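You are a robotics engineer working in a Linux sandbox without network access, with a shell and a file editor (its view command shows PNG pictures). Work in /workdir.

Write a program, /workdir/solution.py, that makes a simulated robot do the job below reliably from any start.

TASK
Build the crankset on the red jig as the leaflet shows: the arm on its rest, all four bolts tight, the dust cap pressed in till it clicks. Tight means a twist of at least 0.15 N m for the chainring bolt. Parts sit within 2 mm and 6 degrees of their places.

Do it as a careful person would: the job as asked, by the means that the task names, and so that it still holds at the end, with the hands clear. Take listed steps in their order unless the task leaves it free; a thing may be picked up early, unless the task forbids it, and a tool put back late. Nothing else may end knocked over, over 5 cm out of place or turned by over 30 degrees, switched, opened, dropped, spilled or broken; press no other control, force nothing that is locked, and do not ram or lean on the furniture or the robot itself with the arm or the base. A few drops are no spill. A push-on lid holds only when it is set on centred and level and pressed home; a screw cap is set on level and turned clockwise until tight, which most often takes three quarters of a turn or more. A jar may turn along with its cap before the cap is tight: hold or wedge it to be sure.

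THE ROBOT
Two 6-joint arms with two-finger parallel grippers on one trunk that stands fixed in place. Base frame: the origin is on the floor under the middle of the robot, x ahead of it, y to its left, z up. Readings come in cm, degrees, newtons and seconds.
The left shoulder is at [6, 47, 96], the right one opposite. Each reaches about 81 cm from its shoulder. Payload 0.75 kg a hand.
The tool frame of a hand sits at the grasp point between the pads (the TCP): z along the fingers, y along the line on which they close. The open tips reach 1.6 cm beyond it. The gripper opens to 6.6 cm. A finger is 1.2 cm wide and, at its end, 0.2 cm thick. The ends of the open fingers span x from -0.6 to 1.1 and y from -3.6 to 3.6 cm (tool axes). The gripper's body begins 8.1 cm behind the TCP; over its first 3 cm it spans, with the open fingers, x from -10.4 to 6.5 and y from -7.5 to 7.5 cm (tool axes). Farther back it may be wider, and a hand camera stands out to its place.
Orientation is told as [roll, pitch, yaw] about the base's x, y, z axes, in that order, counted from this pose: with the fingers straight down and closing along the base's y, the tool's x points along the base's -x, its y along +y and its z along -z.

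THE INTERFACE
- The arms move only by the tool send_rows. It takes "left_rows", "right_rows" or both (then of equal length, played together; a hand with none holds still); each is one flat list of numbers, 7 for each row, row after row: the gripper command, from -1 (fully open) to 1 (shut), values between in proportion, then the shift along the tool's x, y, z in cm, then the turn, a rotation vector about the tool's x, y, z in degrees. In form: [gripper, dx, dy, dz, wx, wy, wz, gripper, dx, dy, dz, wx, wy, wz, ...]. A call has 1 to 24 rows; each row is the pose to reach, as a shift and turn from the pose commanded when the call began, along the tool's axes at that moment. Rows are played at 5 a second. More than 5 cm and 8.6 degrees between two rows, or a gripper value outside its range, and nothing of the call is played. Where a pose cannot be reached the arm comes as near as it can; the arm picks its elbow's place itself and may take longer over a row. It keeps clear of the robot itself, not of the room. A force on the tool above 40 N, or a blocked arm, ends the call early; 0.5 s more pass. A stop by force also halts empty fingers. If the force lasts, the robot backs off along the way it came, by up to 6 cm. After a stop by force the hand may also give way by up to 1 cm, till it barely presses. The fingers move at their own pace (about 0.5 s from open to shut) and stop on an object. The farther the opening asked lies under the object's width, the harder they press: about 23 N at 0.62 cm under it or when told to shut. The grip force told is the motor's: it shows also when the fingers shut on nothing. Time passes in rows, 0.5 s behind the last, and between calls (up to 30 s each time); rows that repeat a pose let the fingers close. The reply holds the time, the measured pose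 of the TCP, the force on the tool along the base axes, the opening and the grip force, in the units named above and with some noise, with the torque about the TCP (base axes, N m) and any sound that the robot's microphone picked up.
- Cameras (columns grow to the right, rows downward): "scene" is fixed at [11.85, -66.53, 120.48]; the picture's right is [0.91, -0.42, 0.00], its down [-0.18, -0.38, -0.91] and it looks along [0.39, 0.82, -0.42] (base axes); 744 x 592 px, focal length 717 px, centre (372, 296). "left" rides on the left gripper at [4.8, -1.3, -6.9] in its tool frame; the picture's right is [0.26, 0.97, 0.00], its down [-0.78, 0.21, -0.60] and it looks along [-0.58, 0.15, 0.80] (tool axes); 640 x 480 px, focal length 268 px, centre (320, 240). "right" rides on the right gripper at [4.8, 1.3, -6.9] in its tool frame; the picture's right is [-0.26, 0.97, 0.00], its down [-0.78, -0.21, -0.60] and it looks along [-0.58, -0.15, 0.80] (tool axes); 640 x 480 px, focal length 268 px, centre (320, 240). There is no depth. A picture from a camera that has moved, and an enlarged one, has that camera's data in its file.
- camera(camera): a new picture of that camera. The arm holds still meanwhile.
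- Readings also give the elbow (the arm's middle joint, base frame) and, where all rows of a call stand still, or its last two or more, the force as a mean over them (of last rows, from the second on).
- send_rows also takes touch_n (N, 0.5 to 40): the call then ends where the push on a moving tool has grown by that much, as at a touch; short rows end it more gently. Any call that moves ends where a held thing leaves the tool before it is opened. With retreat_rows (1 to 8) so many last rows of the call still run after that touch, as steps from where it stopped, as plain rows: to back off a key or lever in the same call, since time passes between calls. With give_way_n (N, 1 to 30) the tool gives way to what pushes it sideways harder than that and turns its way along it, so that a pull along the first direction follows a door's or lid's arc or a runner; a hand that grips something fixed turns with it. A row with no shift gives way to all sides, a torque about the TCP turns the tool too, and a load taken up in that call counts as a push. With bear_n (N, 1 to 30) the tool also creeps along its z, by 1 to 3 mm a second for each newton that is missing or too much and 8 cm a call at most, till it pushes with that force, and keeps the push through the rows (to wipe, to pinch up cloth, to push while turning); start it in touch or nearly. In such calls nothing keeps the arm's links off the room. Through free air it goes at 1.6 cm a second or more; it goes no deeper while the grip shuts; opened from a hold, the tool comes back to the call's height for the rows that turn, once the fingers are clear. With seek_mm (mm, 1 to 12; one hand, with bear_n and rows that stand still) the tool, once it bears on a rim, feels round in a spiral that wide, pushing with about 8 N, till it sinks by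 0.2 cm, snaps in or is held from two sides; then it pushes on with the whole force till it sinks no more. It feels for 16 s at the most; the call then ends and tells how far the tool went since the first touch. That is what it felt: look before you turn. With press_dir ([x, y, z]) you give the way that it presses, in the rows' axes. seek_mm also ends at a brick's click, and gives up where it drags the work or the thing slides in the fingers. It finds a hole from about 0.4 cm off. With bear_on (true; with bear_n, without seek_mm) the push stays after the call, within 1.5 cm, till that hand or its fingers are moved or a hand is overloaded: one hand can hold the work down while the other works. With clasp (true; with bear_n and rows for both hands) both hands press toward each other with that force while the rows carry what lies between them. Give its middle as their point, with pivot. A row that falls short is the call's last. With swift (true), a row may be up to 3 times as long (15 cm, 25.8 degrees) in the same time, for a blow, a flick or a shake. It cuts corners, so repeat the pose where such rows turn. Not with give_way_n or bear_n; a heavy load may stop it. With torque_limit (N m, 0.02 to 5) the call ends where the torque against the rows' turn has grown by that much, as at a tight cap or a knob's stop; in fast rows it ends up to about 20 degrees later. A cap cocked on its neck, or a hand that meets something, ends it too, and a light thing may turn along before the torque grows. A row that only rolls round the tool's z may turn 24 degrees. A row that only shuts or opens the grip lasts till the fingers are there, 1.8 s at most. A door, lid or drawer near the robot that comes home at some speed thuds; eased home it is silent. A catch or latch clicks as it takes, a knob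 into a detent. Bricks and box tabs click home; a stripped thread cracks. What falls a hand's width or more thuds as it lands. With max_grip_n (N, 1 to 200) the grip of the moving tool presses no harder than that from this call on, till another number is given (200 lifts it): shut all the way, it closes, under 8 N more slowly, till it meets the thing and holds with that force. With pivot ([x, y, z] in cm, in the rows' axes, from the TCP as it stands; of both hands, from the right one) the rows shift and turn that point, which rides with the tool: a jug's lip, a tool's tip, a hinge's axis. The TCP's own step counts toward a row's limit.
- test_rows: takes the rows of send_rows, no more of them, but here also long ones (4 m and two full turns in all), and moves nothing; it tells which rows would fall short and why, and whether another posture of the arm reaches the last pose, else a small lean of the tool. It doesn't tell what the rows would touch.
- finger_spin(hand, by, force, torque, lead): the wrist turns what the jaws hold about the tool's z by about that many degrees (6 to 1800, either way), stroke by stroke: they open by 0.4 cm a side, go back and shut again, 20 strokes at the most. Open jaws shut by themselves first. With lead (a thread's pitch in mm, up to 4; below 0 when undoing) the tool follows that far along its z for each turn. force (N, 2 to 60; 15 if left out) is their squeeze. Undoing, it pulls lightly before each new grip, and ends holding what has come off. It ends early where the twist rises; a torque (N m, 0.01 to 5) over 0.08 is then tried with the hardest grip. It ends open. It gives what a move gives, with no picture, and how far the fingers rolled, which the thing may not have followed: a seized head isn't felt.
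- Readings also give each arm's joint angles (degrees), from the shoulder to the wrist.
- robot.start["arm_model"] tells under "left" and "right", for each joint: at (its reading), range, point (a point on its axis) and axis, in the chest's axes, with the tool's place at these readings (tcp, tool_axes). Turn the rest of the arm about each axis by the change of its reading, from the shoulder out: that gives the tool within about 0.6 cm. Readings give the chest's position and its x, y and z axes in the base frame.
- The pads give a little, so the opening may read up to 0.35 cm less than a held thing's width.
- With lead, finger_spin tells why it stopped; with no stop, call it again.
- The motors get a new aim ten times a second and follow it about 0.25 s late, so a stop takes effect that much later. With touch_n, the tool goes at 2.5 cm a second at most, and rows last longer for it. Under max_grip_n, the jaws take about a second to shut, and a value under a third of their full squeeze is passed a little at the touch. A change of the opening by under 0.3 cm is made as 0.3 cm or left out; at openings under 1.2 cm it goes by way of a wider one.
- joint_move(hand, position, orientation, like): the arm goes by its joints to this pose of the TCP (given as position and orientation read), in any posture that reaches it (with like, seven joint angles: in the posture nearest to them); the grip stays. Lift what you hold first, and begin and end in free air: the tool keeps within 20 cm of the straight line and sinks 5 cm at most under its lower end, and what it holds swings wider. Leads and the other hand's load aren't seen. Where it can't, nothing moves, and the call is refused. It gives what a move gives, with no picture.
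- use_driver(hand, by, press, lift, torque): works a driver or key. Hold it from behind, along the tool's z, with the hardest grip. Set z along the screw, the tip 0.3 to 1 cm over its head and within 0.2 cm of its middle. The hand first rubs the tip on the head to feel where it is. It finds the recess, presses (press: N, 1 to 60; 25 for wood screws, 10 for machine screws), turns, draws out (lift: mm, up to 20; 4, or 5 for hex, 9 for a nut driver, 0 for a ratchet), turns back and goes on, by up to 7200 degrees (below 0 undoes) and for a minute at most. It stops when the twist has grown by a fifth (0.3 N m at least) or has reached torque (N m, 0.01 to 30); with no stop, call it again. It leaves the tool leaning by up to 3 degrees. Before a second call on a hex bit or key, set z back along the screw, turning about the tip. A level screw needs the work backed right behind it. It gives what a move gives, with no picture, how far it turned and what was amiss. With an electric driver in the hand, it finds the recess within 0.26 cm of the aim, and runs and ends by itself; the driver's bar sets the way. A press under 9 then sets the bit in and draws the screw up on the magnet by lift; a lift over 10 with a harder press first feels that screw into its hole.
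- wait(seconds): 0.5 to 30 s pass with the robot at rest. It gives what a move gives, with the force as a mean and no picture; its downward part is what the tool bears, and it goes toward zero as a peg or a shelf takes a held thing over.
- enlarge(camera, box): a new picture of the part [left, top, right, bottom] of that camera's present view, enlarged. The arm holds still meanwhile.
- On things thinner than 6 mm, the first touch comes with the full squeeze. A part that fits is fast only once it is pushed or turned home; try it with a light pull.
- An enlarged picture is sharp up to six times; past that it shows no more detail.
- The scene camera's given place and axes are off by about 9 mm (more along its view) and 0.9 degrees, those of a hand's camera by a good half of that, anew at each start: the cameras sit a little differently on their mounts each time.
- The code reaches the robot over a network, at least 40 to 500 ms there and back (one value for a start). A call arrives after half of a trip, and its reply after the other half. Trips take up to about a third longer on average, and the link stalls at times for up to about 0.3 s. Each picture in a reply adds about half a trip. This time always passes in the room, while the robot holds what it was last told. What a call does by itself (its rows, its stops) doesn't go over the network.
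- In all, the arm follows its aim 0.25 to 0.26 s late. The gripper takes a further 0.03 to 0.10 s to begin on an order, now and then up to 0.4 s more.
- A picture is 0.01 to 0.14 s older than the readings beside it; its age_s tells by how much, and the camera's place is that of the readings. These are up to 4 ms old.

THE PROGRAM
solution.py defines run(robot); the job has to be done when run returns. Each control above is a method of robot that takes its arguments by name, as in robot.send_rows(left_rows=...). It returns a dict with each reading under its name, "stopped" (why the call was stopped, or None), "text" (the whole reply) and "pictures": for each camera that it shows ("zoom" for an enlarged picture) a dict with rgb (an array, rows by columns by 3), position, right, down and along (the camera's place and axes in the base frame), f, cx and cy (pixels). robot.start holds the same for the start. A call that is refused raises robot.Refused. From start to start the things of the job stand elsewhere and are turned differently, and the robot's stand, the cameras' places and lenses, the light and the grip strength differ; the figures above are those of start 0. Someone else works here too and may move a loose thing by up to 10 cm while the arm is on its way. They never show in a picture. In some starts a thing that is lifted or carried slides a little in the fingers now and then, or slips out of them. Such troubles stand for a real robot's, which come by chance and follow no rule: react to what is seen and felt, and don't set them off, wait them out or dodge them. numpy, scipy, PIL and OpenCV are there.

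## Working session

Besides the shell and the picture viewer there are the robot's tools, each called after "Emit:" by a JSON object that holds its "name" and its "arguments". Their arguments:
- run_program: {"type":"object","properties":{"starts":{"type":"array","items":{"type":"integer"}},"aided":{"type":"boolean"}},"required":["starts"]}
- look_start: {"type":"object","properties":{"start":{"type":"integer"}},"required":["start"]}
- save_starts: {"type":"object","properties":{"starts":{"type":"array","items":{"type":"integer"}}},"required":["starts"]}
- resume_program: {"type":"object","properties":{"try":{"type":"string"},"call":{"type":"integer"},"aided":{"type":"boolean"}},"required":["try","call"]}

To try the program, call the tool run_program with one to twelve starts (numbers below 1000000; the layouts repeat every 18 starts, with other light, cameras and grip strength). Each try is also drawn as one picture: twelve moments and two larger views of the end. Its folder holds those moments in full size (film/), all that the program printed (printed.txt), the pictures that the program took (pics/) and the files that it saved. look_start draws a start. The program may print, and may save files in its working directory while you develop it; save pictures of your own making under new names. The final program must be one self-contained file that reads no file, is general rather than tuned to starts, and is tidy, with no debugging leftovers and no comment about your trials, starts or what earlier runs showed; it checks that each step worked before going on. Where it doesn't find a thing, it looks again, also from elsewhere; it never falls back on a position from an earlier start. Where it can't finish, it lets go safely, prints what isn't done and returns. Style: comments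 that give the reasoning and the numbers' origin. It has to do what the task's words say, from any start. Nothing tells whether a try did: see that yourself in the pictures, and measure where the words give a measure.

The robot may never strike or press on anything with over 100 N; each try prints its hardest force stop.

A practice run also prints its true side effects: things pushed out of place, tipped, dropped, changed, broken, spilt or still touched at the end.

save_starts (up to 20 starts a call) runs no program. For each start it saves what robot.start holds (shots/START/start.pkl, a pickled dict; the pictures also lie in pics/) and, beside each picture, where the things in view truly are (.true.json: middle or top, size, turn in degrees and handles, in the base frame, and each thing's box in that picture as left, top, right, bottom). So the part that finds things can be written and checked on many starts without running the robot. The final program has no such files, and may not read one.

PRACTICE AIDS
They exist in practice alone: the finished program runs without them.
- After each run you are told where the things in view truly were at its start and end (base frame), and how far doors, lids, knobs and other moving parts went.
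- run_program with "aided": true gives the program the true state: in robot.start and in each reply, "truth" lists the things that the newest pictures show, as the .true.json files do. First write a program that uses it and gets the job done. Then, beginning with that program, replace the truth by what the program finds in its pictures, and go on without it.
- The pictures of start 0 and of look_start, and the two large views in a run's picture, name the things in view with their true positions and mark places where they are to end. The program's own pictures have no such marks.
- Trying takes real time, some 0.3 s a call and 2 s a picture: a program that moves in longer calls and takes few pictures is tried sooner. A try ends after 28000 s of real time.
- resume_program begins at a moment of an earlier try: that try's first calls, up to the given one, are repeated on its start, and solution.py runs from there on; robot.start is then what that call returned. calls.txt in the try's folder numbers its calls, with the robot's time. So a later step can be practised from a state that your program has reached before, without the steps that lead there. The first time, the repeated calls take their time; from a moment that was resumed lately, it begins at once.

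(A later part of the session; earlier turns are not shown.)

```bash
cd /workdir; cat src/i_handle.py; cat dev/log.py; cat /tmp/q.py
```

```text
# ---------------------------------------------------------------------------------------------
# Handling parts: choosing a grasp, taking a part, and setting it down.
# ---------------------------------------------------------------------------------------------

GAP = 1.2  # the fingers open this much wider than the part
PADS = shift(0.32, 0, 1.2)  # where the pads bear, in the tool frame
DETOUR = 2.5  # what setting a part down on the way costs, next to the grasps' awkwardness


def transfers(kind, here, there):
    """The cost of each grasp from here to there, for each turn that leaves the part the same."""
    steps = range(0, len(HEADINGS), kind.period // HEADING_STEP)
    return here[..., None, :, :] + np.stack([np.roll(there, -k, -2) for k in steps], -3)


def cheapest(kind, here, there):
    return transfers(kind, here, there).min((-3, -2, -1))


class Handler(Finder):
    def grasp_costs(self, arm, part, poses, gap=GAP):
        """What each of a part's grasps costs, with the part at this pose or at each of these."""
        kind = part.kind
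        tools = poses[..., None, None, :, :] @ kind.grasps[kind.taken]
        cost = arm.strain(tools) + (LEANS / 30) ** 2
        ok = np.isfinite(cost)
        if ok.any():
            room, balls = self.room(part), hand_balls(kind.width + gap)
            ends = balls[:, 2] > 0
            body = clearance(room, balls[~ends], tools[ok])
            clear = np.minimum(body, clearance(room, balls[ends], tools[ok]) + 0.1) > 0
            cost[ok] += np.where(clear, 2 * (1 - body).clip(0) ** 2, np.inf)
        table = np.full(poses.shape[:-2] + kind.grasps.shape[:2], np.inf)
        table[..., kind.taken, :] = cost
        return table

    def plan(self, arm, part, goal):
        """The best grasp for a transfer, and the goal turned as that grasp needs it."""
        kind = part.kind
        total = transfers(kind, *(self.grasp_costs(arm, part, pose) for pose in (part.pose, goal)))
        k, i, j = np.unravel_index(np.argmin(total), total.shape)
        if not np.isfinite(total[k, i, j]):
            raise Mishap(f"the {kind.name} cannot be reached")
        dbg("  plan", arm.side, total[k, i, j], "lean", LEANS[j])  # DEV
        return kind.grasps[i, j], goal @ turn(2, k * kind.period)

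    def spots(self, part, arms, reserved=np.zeros((0, 8))):
        """Poses on bare table that suit these arms, and what their want of room costs.

        The crank may jut out over the table's front edge, as long as its feet are on the table.
        """
        kind, known = part.kind, self.bare.copy()
        for slab in self.slabs[1:]:
            known |= within(slab, TABLE_GRID).reshape(known.shape)
        known = cv2.morphologyEx(known, cv2.MORPH_CLOSE, np.ones((5, 5), np.uint8))
        rim = cv2.distanceTransform(np.pad(known, 1), cv2.DIST_L2, 5)[1:-1, 1:-1]
        vacant = (known | (known.cumsum(1) == 0)).astype(np.float32)
        step = 2 if kind.small else 1
        places = TABLE_GRID[::step, ::step][(rim * self.bare)[::step, ::step] > 2.5]
        far = np.max([np.abs(norm((places - arm.base)[:, :2], axis=1) - 45) for arm in arms], 0)
        yaws = np.arange(0, 360, 5 + 10 * kind.small) if kind.period == 360 else [0]
        nearest = np.argsort(far)[:400]
        if not len(nearest):
            raise Unreachable("no bare place on the table has been seen")
        poses = (from_steps(np.pad(places[nearest], ((0, 0), (0, 3))))[:, None]
                 @ np.array([turn(2, yaw) @ shift(-kind.grip_x) for yaw in yaws])).reshape(-1, 4, 4)
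        far, outline = np.repeat(far[nearest], len(yaws)), underside(kind.blocks) + (0, 0, 0.8, 0)

        def least(chart, points, at):
            cells = points[:, :2] @ at[:, :2, :2].transpose(0, 2, 1) + at[:, None, :2, 3]
            return sample(chart, cells - TABLE_GRID[0, 0, :2], cv2.BORDER_CONSTANT).min(1)

        room = np.vstack([self.room(part)[1:], reserved])
        free = least(rim, CRANK_FEET if kind is CRANK else outline, poses) - 0.7
        for points in (outline[::13], outline):  # a few points weed out most poses cheaply
            ok = free > 0.7
            if ok.any():
                free[ok] = np.minimum.reduce([free[ok], 9 * least(vacant, points, poses[ok]),
                                              clearance(room, points, poses[ok])])
        cost = np.where(free > 0.7, 0.3 * (3.5 - free).clip(0) ** 2, np.inf)
        best = np.argsort(far + 2 * cost)[:1400 // kind.taken.sum()]
        return poses[best], cost[best]

    def best_move(self, part, spots, cost):
        """The cheapest way to put a part on one of these spots: its cost, the arm and the spot."""
        totals = np.array([cost + cheapest(part.kind, self.grasp_costs(arm, part, part.pose),
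                                           self.grasp_costs(arm, part, spots)) for arm in self.arms])
        k, i = np.unravel_index(np.argmin(totals), totals.shape)
        return totals[k, i], self.arms[k], spots[i]

    def best_way(self, part, goal):
        """Only the left arm reaches the jig.  Where it cannot well take the part there in one
        grasp, either arm first moves the part to a better spot; else the spot given is None."""
        kind, left = part.kind, self.left
        there = self.grasp_costs(left, part, goal)
        direct = cheapest(kind, self.grasp_costs(left, part, part.pose), there), left, None
        if direct[0] < there.min() + DETOUR + 1:
            return direct
        spots, cost = self.spots(part, self.arms)
        onward = cost + cheapest(kind, self.grasp_costs(left, part, spots), there) + DETOUR
        return min(direct, self.best_move(part, spots, onward), key=lambda way: way[0])

    def strewn(self):
        """The small parts that lie on the table itself."""
        return [part for part in self.parts
                if part.kind.small and not part.lost and part.pose[2, 3] < TABLE + 0.5]

    def clear_away(self, blocks, margin):
        """Move the small parts that lie within `margin` of these blocks."""
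        reserved = blocks + (0, 0, 0, 0, 0, margin, -1, 1)
        for part in self.strewn():
            if clearance(reserved, underside(part.kind.blocks), part.pose) < 0:
                cost, arm, spot = self.best_move(part, *self.spots(part, self.arms, reserved))
                dbg("  clear", part.kind.name, cost, arm.side, spot[:3, 3])  # DEV
                if np.isfinite(cost):
                    self.move(arm, part, spot)

    def bring_in_reach(self, part, goal):
        cost, arm, spot = self.best_way(part, goal)
        if cost > 3 * DETOUR and not part.kind.small:
            self.overlooked = self.strewn()  # there is little bare table that both arms reach
            try:
                freer, _, place = self.best_way(part, goal)
            finally:
                self.overlooked = []
            if freer < cost - DETOUR:
                self.clear_away(placed(place, part.kind.blocks), 2.5)
                cost, arm, spot = self.best_way(part, goal)
        dbg("  way", cost, arm.side, spot is not None and (spot[:3, 3], yaw_of(spot)))  # DEV
        if not np.isfinite(cost):
            raise Unreachable(f"the {part.kind.name} cannot be brought to its place")
        if spot is not None:
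            self.move(arm, part, spot)

    def stand_up(self, part):
        """A lying part is taken leaning to one side and put down leaning to the other.  Where the
        hand cannot lean that way, it first lays the part down in a better direction."""
        kind, options = part.kind, []
        for arm in self.arms:
            spots, cost = self.spots(part, [arm])
            here, laid = (self.grasp_costs(arm, part, poses) for poses in (part.pose, spots))
            stood = spots[:, None] @ kind.stood
            there = (self.grasp_costs(arm, part, stood) + cost[:, None, None, None]
                     + 3 * np.linspace(0, 1, len(kind.stood))[:, None, None] ** 2)
            direct = cheapest(kind, here, there)
            i, j = np.unravel_index(np.argmin(direct), direct.shape)
            options.append((direct[i, j], arm, stood[i, j], spots[i]))
            turned = cheapest(kind, here, laid) + cheapest(kind, laid, there.min((0, 1))) + cost
            options.append((turned.min() + DETOUR, arm, spots[np.argmin(turned)], None))
        cost, arm, goal, standing = min(options, key=lambda option: option[0])
        dbg("  stand up", [round(o[0], 1) for o in options], goal[:3, 3])  # DEV
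        if not np.isfinite(cost):
            raise Unreachable(f"the lying {kind.name} cannot be stood up")
        self.move(arm, part, goal)
        if standing is not None:
            part.kind, part.pose = kind.upright, standing

    def move(self, arm, part, goal):
        self.set_down(arm, self.pick(arm, part, goal))

    def fetch(self, part, goal):
        """Get a part into the left hand, wherever and however it lies; gives the goal as pick does."""
        if part.lost:
            self.search(part)
        for _ in range(3):
            if part.kind is not part.kind.upright:
                self.stand_up(part)
        if part.kind is not part.kind.upright:
            raise Mishap(f"the {part.kind.name} still lies on its side")
        self.bring_in_reach(part, goal)
        return self.pick(self.left, part, goal)

    def look_at_load(self, arm, view):
        """Fit the part in the fingers; it may have slid along the pads and swung between them."""
        kind, pads = arm.load.kind, inv(arm.held) @ PADS
        spin, best = 0.01 if kind.round else 1.0, None
        for slide, swing in ((0.1, 2), (0.4, 9)):
            rock = 7 if kind is SPACER else 0.3 + 0.3 * swing  # a spacer is held along two lines
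            found = find(view, about(kind.shape, pads), view.tool @ PADS,
                         (slide, 0.03 + 0.2 * slide, slide, rock, swing, spin), count=400 + 100 * swing)
            dbg("  load", found.share, to_steps(inv(view.tool @ PADS) @ found.pose))  # DEV
            if best is None or found.share > best.share + 0.08:
                best = found
            if best.share > 0.65:
                break
        arm.held = inv(view.tool) @ best.pose @ inv(pads)
        show("load", view, (kind.shape, view.tool @ arm.held))  # DEV

    def holds(self, arm, kind):
        """The pads give a little, and a bolt's head has flats."""
        return -0.45 < arm.width - kind.width < 0.25

    def pick(self, arm, part, goal):
        """Take a part so that it can be set at `goal`; gives the goal as the grasp needs it turned."""
        kind = part.kind
        self.use(arm)
        grasp, _ = self.plan(arm, part, goal)
        arm.travel(self.room(), raised(part.pose @ grasp, 3.5), opening=kind.width + GAP)
        found = self.sight(arm, part, 1.2)
        if found.share < GOOD_SHARE:
            part.lost = True
            raise Mishap(f"the {kind.name} is not where it was")
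        part.pose = raised(found.pose, part.pose[2, 3] - found.pose[2, 3])
        grasp, goal = self.plan(arm, part, goal)
        target = found.pose @ grasp
        arm.go(raised(target, 3.0), raised(target, 1.5), target, pace=2.5)
        miss = arm.settle(target, (0.2, kind.depth_tolerance))
        arm.grip(0)
        dbg("  gripped", miss, "width", arm.width, arm.reply[arm.side + "_grip_force"])  # DEV
        if not self.holds(arm, kind):
            raise Mishap(f"the {kind.name} is not in the fingers")
        held = inv(arm.tool) @ found.pose
        arm.load, arm.held = part, shift(0, (inv(grasp) - held)[1, 3], 0) @ held
        arm.go(raised(target, 1.0), raised(target, 2.2), pace=1.2, free=False)
        return goal

    def let_go(self, arm):
        """Open the fingers and rise clear."""
        part, start = arm.load, arm.tool
        part.pose, arm.load = start @ arm.held, None
        arm.grip(part.kind.width + GAP)
        arm.go(raised(start, 1.2), raised(start, 3.0), pace=1.5, free=False)

    def view_of_load(self, arm, *more):
        """A picture of the part in the fingers and of these points, as large as they allow."""
        kind = arm.load.kind
        if not self.holds(arm, kind):
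            raise Mishap(f"the {kind.name} has slipped from the fingers")
        if not kind.small:
            return arm.look()
        middle = apply(arm.tool @ arm.held, kind.middle)
        return arm.zoom(np.vstack([ball(middle, kind.size + 0.3), *more]))

    def set_down(self, arm, goal):
        """Put the part in the fingers on the table."""
        part = arm.load
        arm.travel(self.room(), raised(goal @ inv(arm.held), 1.5 + arm.table_rise))
        self.look_at_load(arm, self.view_of_load(arm))
        if part.kind.upright is BOLT and tilt_of(arm.tool @ arm.held @ inv(goal)) > 2:  # it topples at 14
            arm.go(raised(goal @ inv(arm.held), 1.2 + arm.table_rise), pace=1.0)
        tapper = Tapper(arm, raised(goal @ inv(arm.held), arm.table_rise), arm.held[:3, 3])
        for _ in range(4):
            depth = tapper.land()[2]
            dbg("  down", depth, arm.table_rise, arm.reply[arm.side + "_contact_force"])  # DEV
            if depth < 0.2:
                break
            tapper.aim_at(raised(tapper.target, -depth))  # it has met nothing yet
        if part.kind.small and part.kind is part.kind.upright:
            arm.table_rise = np.clip((arm.tool @ arm.held - goal)[2, 3], -0.5, 0.6)
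        self.let_go(arm)
        part.pose = flat(*part.pose[:2, 3], goal[2, 3], yaw_of(part.pose))

    def insert(self, arm, goal, entry, landmark, place, aside=(0, 0, 0), ledge=None):
        """Bring the part in the fingers into a close fit that begins `entry` over its seat `goal`.

        The part and a landmark (a shape at `place`) are measured in one picture, taken with the
        part a little `aside` where it would hide the landmark.  Pictures tell heights only within
        2 mm; where that will not do, the part first feels a `ledge`, a point told from the fit's
        mouth.  Gives the Tapper that got it in.
        """
        kind, seat = arm.load.kind, goal
        for attempt, short in enumerate((0.04, 0.08, 0.0, 0.04, 0.12, -0.04)):
            for height in (1, 2.5, 4):  # from higher up, the crank's arm hides less of the landmark
                hover = shift(*aside) @ raised(seat, entry + height) @ inv(arm.held)
                if len(landmark(place_of(inv(place) @ hover @ arm.mount))) > 45:
                    break
            if attempt:
                arm.go(raised(arm.tool, 1.0), hover, pace=1.0, free=False)
            else:
                arm.travel(self.room(), raised(hover, 1.5), hover)
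            view = self.view_of_load(arm, ball(raised(seat, entry)[:3, 3], kind.size + 0.4))
            self.look_at_load(arm, view)
            found = find(view, landmark, place, (0.08, 0.08, 0.05, 0.1, 0.1, 0.3))
            show("mark", view, (kind.shape, view.tool @ arm.held), (landmark, found.pose))  # DEV
            dbg("  mark", found.share, to_steps(inv(place) @ found.pose), "tilt", tilt_of(view.tool @ arm.held))  # DEV
            if found.share < 0.17:  # the part hides much of it: 0.3 and more is usual
                raise Mishap(f"the place for the {kind.name} is not where it was")
            seat = flat(*found.pose[:3, 3], yaw_of(found.pose)) @ inv(place) @ goal
            # Under load the hand creeps outward, so the aim is a little short, and it is varied.
            mouth = shift(*polar(-short, arm.q[0], entry)) @ seat
            if kind.round:
                mouth = flat(*mouth[:3, 3], yaw_of(arm.tool @ arm.held))
            if any(aside) or height > 1 or tilt_of(arm.tool @ arm.held) > 1:
                arm.go(raised(mouth, 0.8) @ inv(arm.held), pace=1.0)
            tapper = Tapper(arm, mouth @ inv(arm.held), arm.held[:3, 3])
            if ledge is not None:
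                tapper.aim_at(shift(*ledge) @ tapper.target)
                felt = tapper.feel(0.35)
                dbg("  ledge", felt)  # DEV
                tapper.aim_at(shift(*-ledge) @ tapper.target)
            for _ in range(5):
                depth = tapper.tap(0.3, 0.4)[2]
                if depth > 0.15:
                    return tapper
                if depth < -0.12:  # it has not come down yet
                    tapper.deepen(-depth)
        raise Mishap(f"the {kind.name} does not go in")


import pickle, time
np.set_printoptions(precision=2,suppress=True,linewidth=170)
def light(r):
    r=dict(r); r['pictures']={c:{**p,'rgb':cv2.imencode('.jpg',np.ascontiguousarray(p['rgb']),[cv2.IMWRITE_JPEG_QUALITY,97,cv2.IMWRITE_JPEG_SAMPLING_FACTOR,0x111111])[1]} for c,p in r.get('pictures',{}).items()}; return r
class Log:
    def __init__(s,robot):
        s.r=robot; s.f=open('log.pk','wb'); pickle.dump(('start',{},light(robot.start)),s.f); s.start=robot.start; s.Refused=robot.Refused; s.last=robot.start; s.notes=[]; s.truth=robot.start.get('truth'); s.n=0
        global ROBOT; ROBOT=s
    def __getattr__(s,n):
        f=getattr(s.r,n)
        def g(**k):
            r=f(**k); pickle.dump((n,k,light(r)),s.f); s.f.flush(); s.n+=1
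            if 'left_position' in r: s.last=r
            if r.get('truth'): s.truth=r['truth']
            return r
        return g
    def things(s,name): return [t for t in s.truth or () if t['name']==name]
    def nearest(s,name,p): return min(s.things(name),key=lambda t:norm(np.array(t['centre'])-p),default=None)
    def save(s):
        pickle.dump(s.notes,open('notes.pkl','wb'))
_D=open('dbg.txt','w')
def dbg(*a): print('[%d %.0f %.0fm]'%(ROBOT.n,ROBOT.last['time'],(time.time()-T0)/60),*[round(float(x),3) if isinstance(x,(float,np.floating)) else x for x in a],file=_D,flush=True)
def TRUTH(p):
    return [(t['yaw'],t['tilt'],t['foot_top_z'][0]) for t in (ROBOT.nearest(n,p) for n in('chainring bolt','sleeve nut','t-handle hex key')) if t and norm((np.array(t['centre'])-p)[:2])<2]
T0=time.time()
def canvas(v,gamma=.7):
    return (255*(np.ascontiguousarray(v.rgb[...,::-1])/255.)**gamma).astype('u1')
def show(name,v,*items):
    im=canvas(v)
    for (shape,pose),col in zip(items,((0,255,255),(255,255,0),(255,0,255),(0,255,0),(0,0,255))*3):
        e=v.edges_of(shape,pose)
        for a in v.pixels(apply(pose,e[:,:3])): cv2.circle(im,(int(a[0]*16),int(a[1]*16)),18,col,-1,cv2.LINE_AA,4)
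    cv2.imwrite('v%04d_%s.jpg'%(ROBOT.n,name),im)
    ROBOT.notes.append(('show',name,ROBOT.n,v.arm.side,v.arm.offsets,v.arm.mount,v.arm.gains,[p for s,p in items],v.arm.base))
exec(open('dev/off.py').read())
L=[]
def dbg(*a): L.append(a)
for d in ('034_start3','034_start4','034_start9'):
    R=Run(d); H=[s for s in R.shows if s[1]=='head']
    fails=[int(l[1:].split()[0]) for l in open(f'runs/{d}/dbg.txt') if "head is not" in l]
    for c,n in sorted([(s[2],s[1]) for s in R.shows if s[1] in('aim','twisted')]+[(c,'fail') for c in fails]):
        v=R.view(c,'left'); T=[t for t in v.truth if t['name']=='chainring bolt' and t['centre'][2]>78]
        if not T: continue
        p=apply(v.tool,(0,0,1)); h=min((s[7][0] for s in H[1::2]),key=lambda h:norm((h[:3,3]-p)[:2])); seat=flat(*h[:2,3],74+BOLT_SEAT); t=min(T,key=lambda t:norm(np.array(t['centre'][:2])-seat[:2,3]))
        L.clear()
        try: P=Mechanic.see_head(None,v,seat); s='%.2f %.2f %s err %.0f'%(L[0][1],L[1][2],L[1][3][:2],wrap(yaw_of(P)-t['yaw']-30,60))
        except Mishap: P=seat; s='FAIL %.2f'%L[0][1]
        sh=[round(find(v,crown_shape,raised(P,z),(0.06,0.06,0.03,0.1,0.1,0.01)).share,2) for z in(0,1,-1)]
        print(d[-1],c,n,s,*sh)
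```

```bash
cd /workdir; cat src/d_shapes.py
```

```text
# ---------------------------------------------------------------------------------------------
# The things of the job, with their measured sizes.  A shape gives the edges seen from `eye`.
# ---------------------------------------------------------------------------------------------

TABLE = 74.0
HOLE_ANGLES = (45.0, 135.0, 225.0, 315.0)
HOLES = polar(5.2, np.array(HOLE_ANGLES))  # a 104 mm bolt circle

# Jig: origin on the table amid the four posts, x toward the rest.
PLATE = np.array([(-6.18, -6.18), (18.98, -6.18), (18.98, 6.18), (-6.18, 6.18)])
PLATE_TOP, POST_TOP, POST_RADIUS = 1.16, 4.2, 1.205
POCKET_FLATS = 1.44
REST_X, REST_TOP = 14.5, 6.3
JIG_DRUMS = ([(x, y, POST_RADIUS, PLATE_TOP, POST_TOP) for x, y, _ in HOLES]
             + [(REST_X, 0, POST_RADIUS, PLATE_TOP, REST_TOP)])

# Crank board: origin on the table under its middle, x along the crank's arm, y away from us.
BOARD = np.array([(-16.0, -10.0), (16.0, -10.0), (16.0, 10.0), (-16.0, 10.0)])
BOARD_TOP = 1.7


def hexagon(flats, first_corner=0.0):
    return polar(flats / np.sqrt(3), first_corner + 60 * np.arange(6))


def finger_edges(width):
    """The three sharp outlines of each finger: its end, its back and its outer front."""
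    edges = []
    for s in (1, -1):
        def point(x, out, z):
            return x, s * (width / 2 + out), z
        for a, b, count in ((point(0.78, 0, 1.6), point(-0.15, 0, 1.6), 8),
                            (point(-0.15, 0, 1.6), point(-2.3, 0.594, -4.5), 20),
                            (point(1.68, 1.97, -2.5), point(0.816, 0.244, 1.6), 20)):
            edges.append(segment(*((b, a) if s > 0 else (a, b)), count, 0.8 / count))
    return np.vstack(edges)


def jig_shape(eye):
    edges = [prism(PLATE, 0.2, PLATE_TOP, eye, 22, 0.04), arc((REST_X, 0, REST_TOP), POST_RADIUS, 20)]
    for hole in HOLES:
        edges.append(arc(hole + POST_TOP * UP, POST_RADIUS, 30))
    return unhidden(np.vstack(edges), eye, JIG_DRUMS)


def board_shape(eye):
    return prism(BOARD, 0.25, BOARD_TOP, eye, 36, 0.03)


def about(shape, m):
    """The same shape, told in a frame that lies at m in its own."""
    return lambda eye: moved(inv(m), shape(apply(m, eye)))


NUT_FLATS, FLANGE, NUT_HEIGHT, BARREL = 1.4, 0.3, 1.68, 0.492
SPACER_RADIUS, SPACER_HEIGHT = 0.79, 0.355
BOLT_LENGTH, SHANK_LENGTH, HEAD_RADIUS, SHANK_RADIUS = 1.9, 1.1, 0.65, 0.39
CAP_RADIUS, CAP_HEIGHT, PLUG_LENGTH = 1.4, 1.3, 0.6
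KEY_FLATS, HANDLE_HEIGHT = 0.6, 10.9
HANDLE_BODY = (np.vstack([np.eye(3), -np.eye(3)]), ball(HANDLE_HEIGHT * UP, np.array([4, 0.9, 0.9])))
RING_THICKNESS, SPIDER_THICKNESS, HUB_TOP = 0.3, 0.5, 2.7

# Heights over the table at which the parts sit on the jig.
NUT_SEAT = POST_TOP - FLANGE
NUT_TOP = NUT_SEAT + NUT_HEIGHT
SPACER_SEAT = POST_TOP + RING_THICKNESS
LARGE_RING_SEAT = SPACER_SEAT + 0.4
CRANK_SEAT = LARGE_RING_SEAT + RING_THICKNESS
SPIDER_TOP = CRANK_SEAT + SPIDER_THICKNESS
BOLT_SEAT = SPIDER_TOP - SHANK_LENGTH


def post_shape(eye):
    return np.vstack([arc((0, 0, 0), POST_RADIUS, 48),
                      prism(hexagon(POCKET_FLATS, 30), 0, 0, np.zeros(3), 6, 0.15)])


def barrel_shape(eye, bottom=FLANGE, foot=10):
    """What shows of a sleeve nut above the level `bottom`."""
    return np.vstack([wall(eye, BARREL, bottom, NUT_HEIGHT - 0.15, 7, foot),
                      arc((0, 0, NUT_HEIGHT), 0.437, 28), arc((0, 0, NUT_HEIGHT), 0.372, 24)])


def nut_shape(eye):
    return unhidden(np.vstack([prism(hexagon(NUT_FLATS), 0, FLANGE, eye, 6, 0.15), barrel_shape(eye)]),
                    eye, [(0, 0, BARREL - 0.01, FLANGE, NUT_HEIGHT - 0.12)])


def sheen(eye, radius, bottom, top, count):
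    """A lying cylinder mirrors the table at its sides, which hides them, and the room on top."""
    toward = np.degrees(np.arctan2(eye[1], eye[0]))
    return shading([segment(polar(radius, toward + a, bottom), polar(radius, toward + a, top), count)
                    for a in (-40, -20, 0, 20, 40)])


def nut_side_shape(eye):
    far, near = (0, FLANGE) if eye[2] > 0 else (FLANGE, 0)
    corners = hexagon(NUT_FLATS)
    edges = [prism(corners, far, near, eye, 6, 0.15), arc((0, 0, 0), 0.372, 12),
             sheen(eye, BARREL, FLANGE, NUT_HEIGHT, 9), arc((0, 0, NUT_HEIGHT - 0.06), 0.485, 24)]
    edges += [segment(c, c + FLANGE * UP, 4, 0.2) for c in corners]
    return unhidden(np.vstack(edges), eye, [(0, 0, BARREL - 0.01, FLANGE, NUT_HEIGHT - 0.06),
                                            (0, 0, NUT_FLATS / 2, 0, FLANGE)])


def spacer_shape(eye):
    return np.vstack([arc((0, 0, SPACER_HEIGHT), SPACER_RADIUS, 48),
                      wall(eye, SPACER_RADIUS, 0, SPACER_HEIGHT, 0, 18),
                      arc((0, 0, SPACER_HEIGHT), 0.565, 30)])


def crown_shape(eye):
    """A bolt's top: its rounded rim shows as the flat's edge in front, as an outline behind."""
    return np.vstack([facing(-eye, 0.639, 1.86, 24, 85), facing(eye, 0.591, BOLT_LENGTH, 20, 80),
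                      arc((0, 0, BOLT_LENGTH), 0.373, 24)])


def head_shape(eye):
    return np.vstack([crown_shape(eye), wall(eye, HEAD_RADIUS, SHANK_LENGTH, 1.8, 6, 18)])


def recess_shape(eye):
    """The hexagonal recess in a bolt's head, a corner toward x."""
    corners, mouth, floor = hexagon(KEY_FLATS), BOLT_LENGTH - 0.065, BOLT_LENGTH - 0.42
    deep = np.vstack([prism(corners, floor, floor, np.zeros(3), 6, 0.15)]
                     + [segment(c + floor * UP, c + mouth * UP, 6, 0.15) for c in corners])
    through = deep[:, :3] + (eye - deep[:, :3]) * (mouth - deep[:, 2:3]) / (eye[2] - deep[:, 2:3])
    shows = (through @ polar(1, np.arange(30, 360, 60)).T).max(1) < KEY_FLATS / 2 - 0.01
    return np.vstack([prism(corners, mouth, mouth, np.zeros(3), 6, 0.15), deep[shows]])


def bolt_shape(eye):
    shank = wall(eye, SHANK_RADIUS, 0.13, SHANK_LENGTH, 6, 10)
    return np.vstack([head_shape(eye), unhidden(shank, eye, [(0, 0, HEAD_RADIUS, SHANK_LENGTH, 1.8)])])


def bolt_side_shape(eye):
    threads = rough([facing(eye, SHANK_RADIUS, z, 4, 40) for z in np.linspace(0.2, 0.9, 8)])
    edges = [threads, wall(eye, HEAD_RADIUS, SHANK_LENGTH, BOLT_LENGTH - 0.05, 9, 0),
             arc((0, 0, 0), 0.27, 16), arc((0, 0, SHANK_LENGTH + 0.01), HEAD_RADIUS - 0.01, 30),
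             arc((0, 0, BOLT_LENGTH - 0.01), 0.61, 30), arc((0, 0, BOLT_LENGTH), 0.373, 14)]
    return unhidden(np.vstack(edges), eye, [(0, 0, 0.27, 0, 0.2), (0, 0, SHANK_RADIUS - 0.01, 0.15, SHANK_LENGTH),
                                            (0, 0, 0.61, SHANK_LENGTH, BOLT_LENGTH - 0.01)])


def cap_shape(eye):
    return np.vstack([arc((0, 0, CAP_HEIGHT - 0.15), CAP_RADIUS, 48),
                      wall(eye, CAP_RADIUS, PLUG_LENGTH, CAP_HEIGHT - 0.15, 0, 18),
                      arc((0, 0, CAP_HEIGHT), CAP_RADIUS - 0.15, 40)])


def key_shape(eye):
    """The hex key: origin at its tip, x along the handle and toward a corner of the shaft."""
    corners = hexagon(KEY_FLATS)
    shows = polar(1, np.arange(30, 360, 60)) @ eye > KEY_FLATS / 2
    shaft = [segment(corners[i], corners[(i + 1) % 6], 5, 0.2) for i in np.flatnonzero(shows)]
    for corner in corners[shows != np.roll(shows, 1)]:
        shaft += [segment(corner, corner + 2 * UP, 14), segment(corner + 2 * UP, corner + 8.6 * UP, 14)]
    shaft = np.vstack(shaft + [wall(eye, 0.68, 8.7, 10, 4, 0)])
    bar = shift(z=HANDLE_HEIGHT) @ turn(1, 90)
    edges = [shaft[~behind(shaft[:, :3], eye, HANDLE_BODY)],
             moved(bar, wall(apply(inv(bar), eye), 0.93, -4.3, 4.3, 14, 0))]
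    for end in (-1, 1):  # the outline of a box's end whose edges are rounded by 0.65
        ray = np.array([3.35 * end, 0, HANDLE_HEIGHT]) - eye
        across = np.cross(ray, (end, 0, 0))
        axes = np.array([v / norm(v) for v in (np.cross(across, ray), across)])
        normals = polar(1, np.linspace(-55, 55, 9))[:, :2] @ axes
        points = eye + ray + 0.65 * normals + np.clip(3 * normals, -1, 1) * (0, 0.25, 0.25)
        edges.append(np.c_[points, np.cross(normals, ray / norm(ray))])
    return np.vstack(edges)


def lobe_shape(angle):
    """The end of the spider's arm at this angle, in a sleeve nut's frame with x outward."""
    nut = turn(2, angle) @ shift(5.2, 0, NUT_SEAT - CRANK_SEAT)
    holes = np.vstack([arc((0, 0, SPIDER_TOP - NUT_SEAT), 0.53, 24), arc((0, 0, NUT_HEIGHT), 0.372, 24)])

    def shape(eye):
        rim = plate(moved(turn(2, angle), LOBE_OUTLINE), 0, SPIDER_THICKNESS, eye)
        return past_crank_arm(np.vstack([rim, moved(nut, holes)]), eye)
    return about(shape, nut)


def hub_shape(eye):
    """What a cap held over the hub leaves to be seen."""
    return np.vstack([facing(eye, 1.87, HUB_TOP, 40, 100), facing(eye, 1.145, HUB_TOP, 30, 60)])


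def stack_shape(level):
    """The jig with its four nuts, of which all above `level` shows."""
    def shape(eye):
        nuts = [moved(shift(*seat), barrel_shape(eye - seat, level - NUT_SEAT, 0))
                for seat in HOLES + NUT_SEAT * UP]
        return np.vstack(nuts + [jig_shape(eye)[::2]] * (level == POST_TOP))
    return shape


def ring_shape(teeth, inner, pitch, tip):
    """A chainring: origin in the middle of its underside, holes at 45 degrees to the axes."""
    outline = []
    for hole, a in zip(HOLES, HOLE_ANGLES):
        outline += [arc(hole, 0.545, 14, 360, 0), arc(hole, 0.93, 10, a + 105, a + 255),
                    arc((0, 0, 0), inner, 14, a + 76, a + 14)]
    for a in np.arange(teeth) * 360 / teeth:
        outline += [arc(polar(pitch, a), 0.408, 3, a + 255, a + 105),
                    arc((0, 0, 0), tip, 1, a, a + 360 / teeth)]
    outline = np.vstack(outline)
    return lambda eye: plate(outline, 0, RING_THICKNESS, eye)


LOBE_OUTLINE = np.vstack([segment((2.75, -1.34, 0), (5.33, -1.01, 0), 8),
                          arc((5.2, 0, 0), 1.016, 12, -80, 80),
                          segment((5.33, 1.01, 0), (2.75, 1.34, 0), 8)])
SPIDER_OUTLINE = np.vstack([moved(turn(2, a), LOBE_OUTLINE) for a in HOLE_ANGLES])
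SPIDER_HOLES = np.vstack([arc(hole + SPIDER_THICKNESS * UP, 0.53, 16) for hole in HOLES])
ARM_OUTLINE = np.vstack([segment((2, -1.79, 0), (17, -1.14, 0), 26, 0.02),
                         arc((17, 0, 0), 1.14, 10, -85, 85),
                         segment((17, 1.14, 0), (2, 1.79, 0), 26, 0.02)])
ARM_BODY = ([(0, 0, 1), (0, 0, -1), (-1, 0, 0), (1, 0, 0), (0.04, 1, 0), (0.04, -1, 0)],
            [(0, 0, 2.6), (0, 0, 1.1), (0, 0, 0), (18, 0, 0), (0, 1.9, 0), (0, -1.9, 0)])


def past_crank_arm(edges, eye):
    """Those edges, in the crank's frame, which its arm and its hub do not hide."""
    return unhidden(edges[~behind(edges[:, :3], eye, ARM_BODY, 0.1)], eye, [(0, 0, 2.0, 0.6, HUB_TOP)])


def crank_shape(eye):
    """The crank: origin amid the spider's underside, x along the arm."""
    spider = past_crank_arm(np.vstack([plate(SPIDER_OUTLINE, 0.02, SPIDER_THICKNESS, eye), SPIDER_HOLES]), eye)
    return np.vstack([spider, plate(ARM_OUTLINE, 1.23, 2.57, eye), arc((17, 0, 2.57), 0.77, 12),
                      arc((0, 0, HUB_TOP), 1.87, 24), arc((0, 0, HUB_TOP), 1.145, 24)])


# ---------------------------------------------------------------------------------------------
# How each kind of part is taken.  Grasps are tabled by heading (in the part's frame) and lean.
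# ---------------------------------------------------------------------------------------------

HEADING_STEP = 10
HEADINGS = np.arange(0, 360, HEADING_STEP)
LEANS = np.arange(0, 56, 5)


def grasp_at(point, heading, lean):
    """The fingers astride `point`, their lowest corners level with it.

    A finger's end runs from x = -0.15 to 0.8.  Leaning, the part goes toward the lower corner.
    """
    sine = np.sin(np.radians(lean))
    drop = (0.475 - 0.4 * abs(sine)) * abs(sine)
    return shift(*(point + drop * UP)) @ tool_axes(heading, lean) @ shift(-0.32 - 0.4 * sine, 0, -1.6)


class Kind:
    """width: between the pads.  period: the turn that leaves it the same.  blocks: its bulk.
    grip(heading): where the fingers' ends go and which way the hand leans (1 or -1), or None."""

    def __init__(self, name, shape, width, period, blocks, grip):
        self.name, self.shape, self.width, self.period = name, shape, width, period
        self.blocks = np.array(blocks, float)
        self.round = period == HEADING_STEP
        x, _, _, half, _, radius, _, top = self.blocks[0]
        self.middle, self.size = np.array([x, 0, top / 2]), np.hypot(half + radius, top / 2)
        self.small = self.size < 3
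        self.depth_tolerance = 0.07 if top < 1 else 0.14
        self.upright, self.forms, self.tilts = self, [self], (0,)
        self.grasps = np.tile(np.eye(4), (len(HEADINGS), len(LEANS), 1, 1))
        self.taken = np.array([grip(heading) is not None for heading in HEADINGS])
        for i in np.flatnonzero(self.taken):
            point, way = grip(HEADINGS[i])
            self.grip_x = point[0]
            self.grasps[i] = [grasp_at(np.array(point), HEADINGS[i], way * lean) for lean in LEANS]

    def may_lie(self, shape, tilts, height, grip, slant):
        """Add the form in which it lies on its side, its foot toward x and `height` up.

        The hand comes from the top end's side, `grip` from the foot, camera down or camera up.
        Let go with less than `slant`, the part rocks onto its foot.
        """
        lie = shift(self.middle[2], 0, height) @ turn(1, -np.mean(tilts)) @ turn(2, 30)
        point = (self.middle[2] - grip, 0, 0.12)
        form = Kind(self.name, about(shape, inv(lie)), self.width, 360,
                    [(0, 0, 0, 0.25, 0, 0.75, 0, 1.4)], {0: (point, 1), 180: (point, -1)}.get)
        form.upright, form.tilts = self, np.mean(tilts) - tilts
        form.stood = np.array([shift(z=0.012 * s) @ turn(1, -s) @ turn(2, 30) @ inv(lie)
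                               for s in np.linspace(0, slant, 4)])
        self.forms.append(form)


def pillar(x, y, radius, bottom, top):
    """A block is (x, y, yaw, half length, half width, corner radius, bottom, top)."""
    return x, y, 0, 0, 0, radius, bottom, top


def rim_grip(radius):
    """A ring is pinched across its rim, midway between two lobes."""
    return lambda h: (polar(radius, h + 90, -0.15), 1) if h % 90 == 0 else None


NUT = Kind("sleeve nut", nut_shape, 2 * BARREL, 60, [pillar(0, 0, 0.8, 0, NUT_HEIGHT)],
           lambda h: ((0, 0, 0.55), 1))
SPACER = Kind("spacer", spacer_shape, 2 * SPACER_RADIUS, HEADING_STEP,
              [pillar(0, 0, SPACER_RADIUS, 0, SPACER_HEIGHT + 0.2)], lambda h: ((0, 0, 0.0), 1))
BOLT = Kind("bolt", bolt_shape, 2 * HEAD_RADIUS, HEADING_STEP,
            [pillar(0, 0, HEAD_RADIUS, 0, BOLT_LENGTH)], lambda h: ((0, 0, 1.3), 1))
CAP = Kind("dust cap", cap_shape, 2 * CAP_RADIUS, HEADING_STEP,
           [pillar(0, 0, CAP_RADIUS, 0, CAP_HEIGHT)], lambda h: ((0, 0, 0.68), 1))
SMALL_RING = Kind("small chainring", ring_shape(32, 5.5, 6.45, 6.74), 0.95, 90,
                  [pillar(0, 0, 6.74, 0, RING_THICKNESS)], rim_grip(6.05))
LARGE_RING = Kind("large chainring", ring_shape(40, 6.8, 8.06, 8.35), 1.26, 90,
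                  [pillar(0, 0, 8.35, 0, RING_THICKNESS)], rim_grip(7.5))
CRANK = Kind("crank", crank_shape, 3.4, 360,
             [(8.5, 0, 0, 8.5, 0, 1.7, 1.2, HUB_TOP), (0, 0, 45, 5.2, 0, 1.1, 0, SPIDER_THICKNESS),
              (0, 0, 135, 5.2, 0, 1.1, 0, SPIDER_THICKNESS)],
             lambda h: ((4.5, 0, 1.15), 1) if h % 180 == 0 else None)
CRANK_FEET = np.array([(3.0, -2.2), (3.0, 2.2), (17.0, 0.0)])  # it tips onto its arm's end
KEY = Kind("hex key", key_shape, 1.8, 180,
           [(0, 0, 0, 3.1, 0, 0.9, 10, 11.8), pillar(0, 0, 0.35, 0, 10)], lambda h: None)
NUT.may_lie(nut_side_shape, (99,), 0.74, 1.1, 24)
BOLT.may_lie(bolt_side_shape, (89, 73), 0.44, 1.45, 6)  # flat on its head, or down on its tip
```

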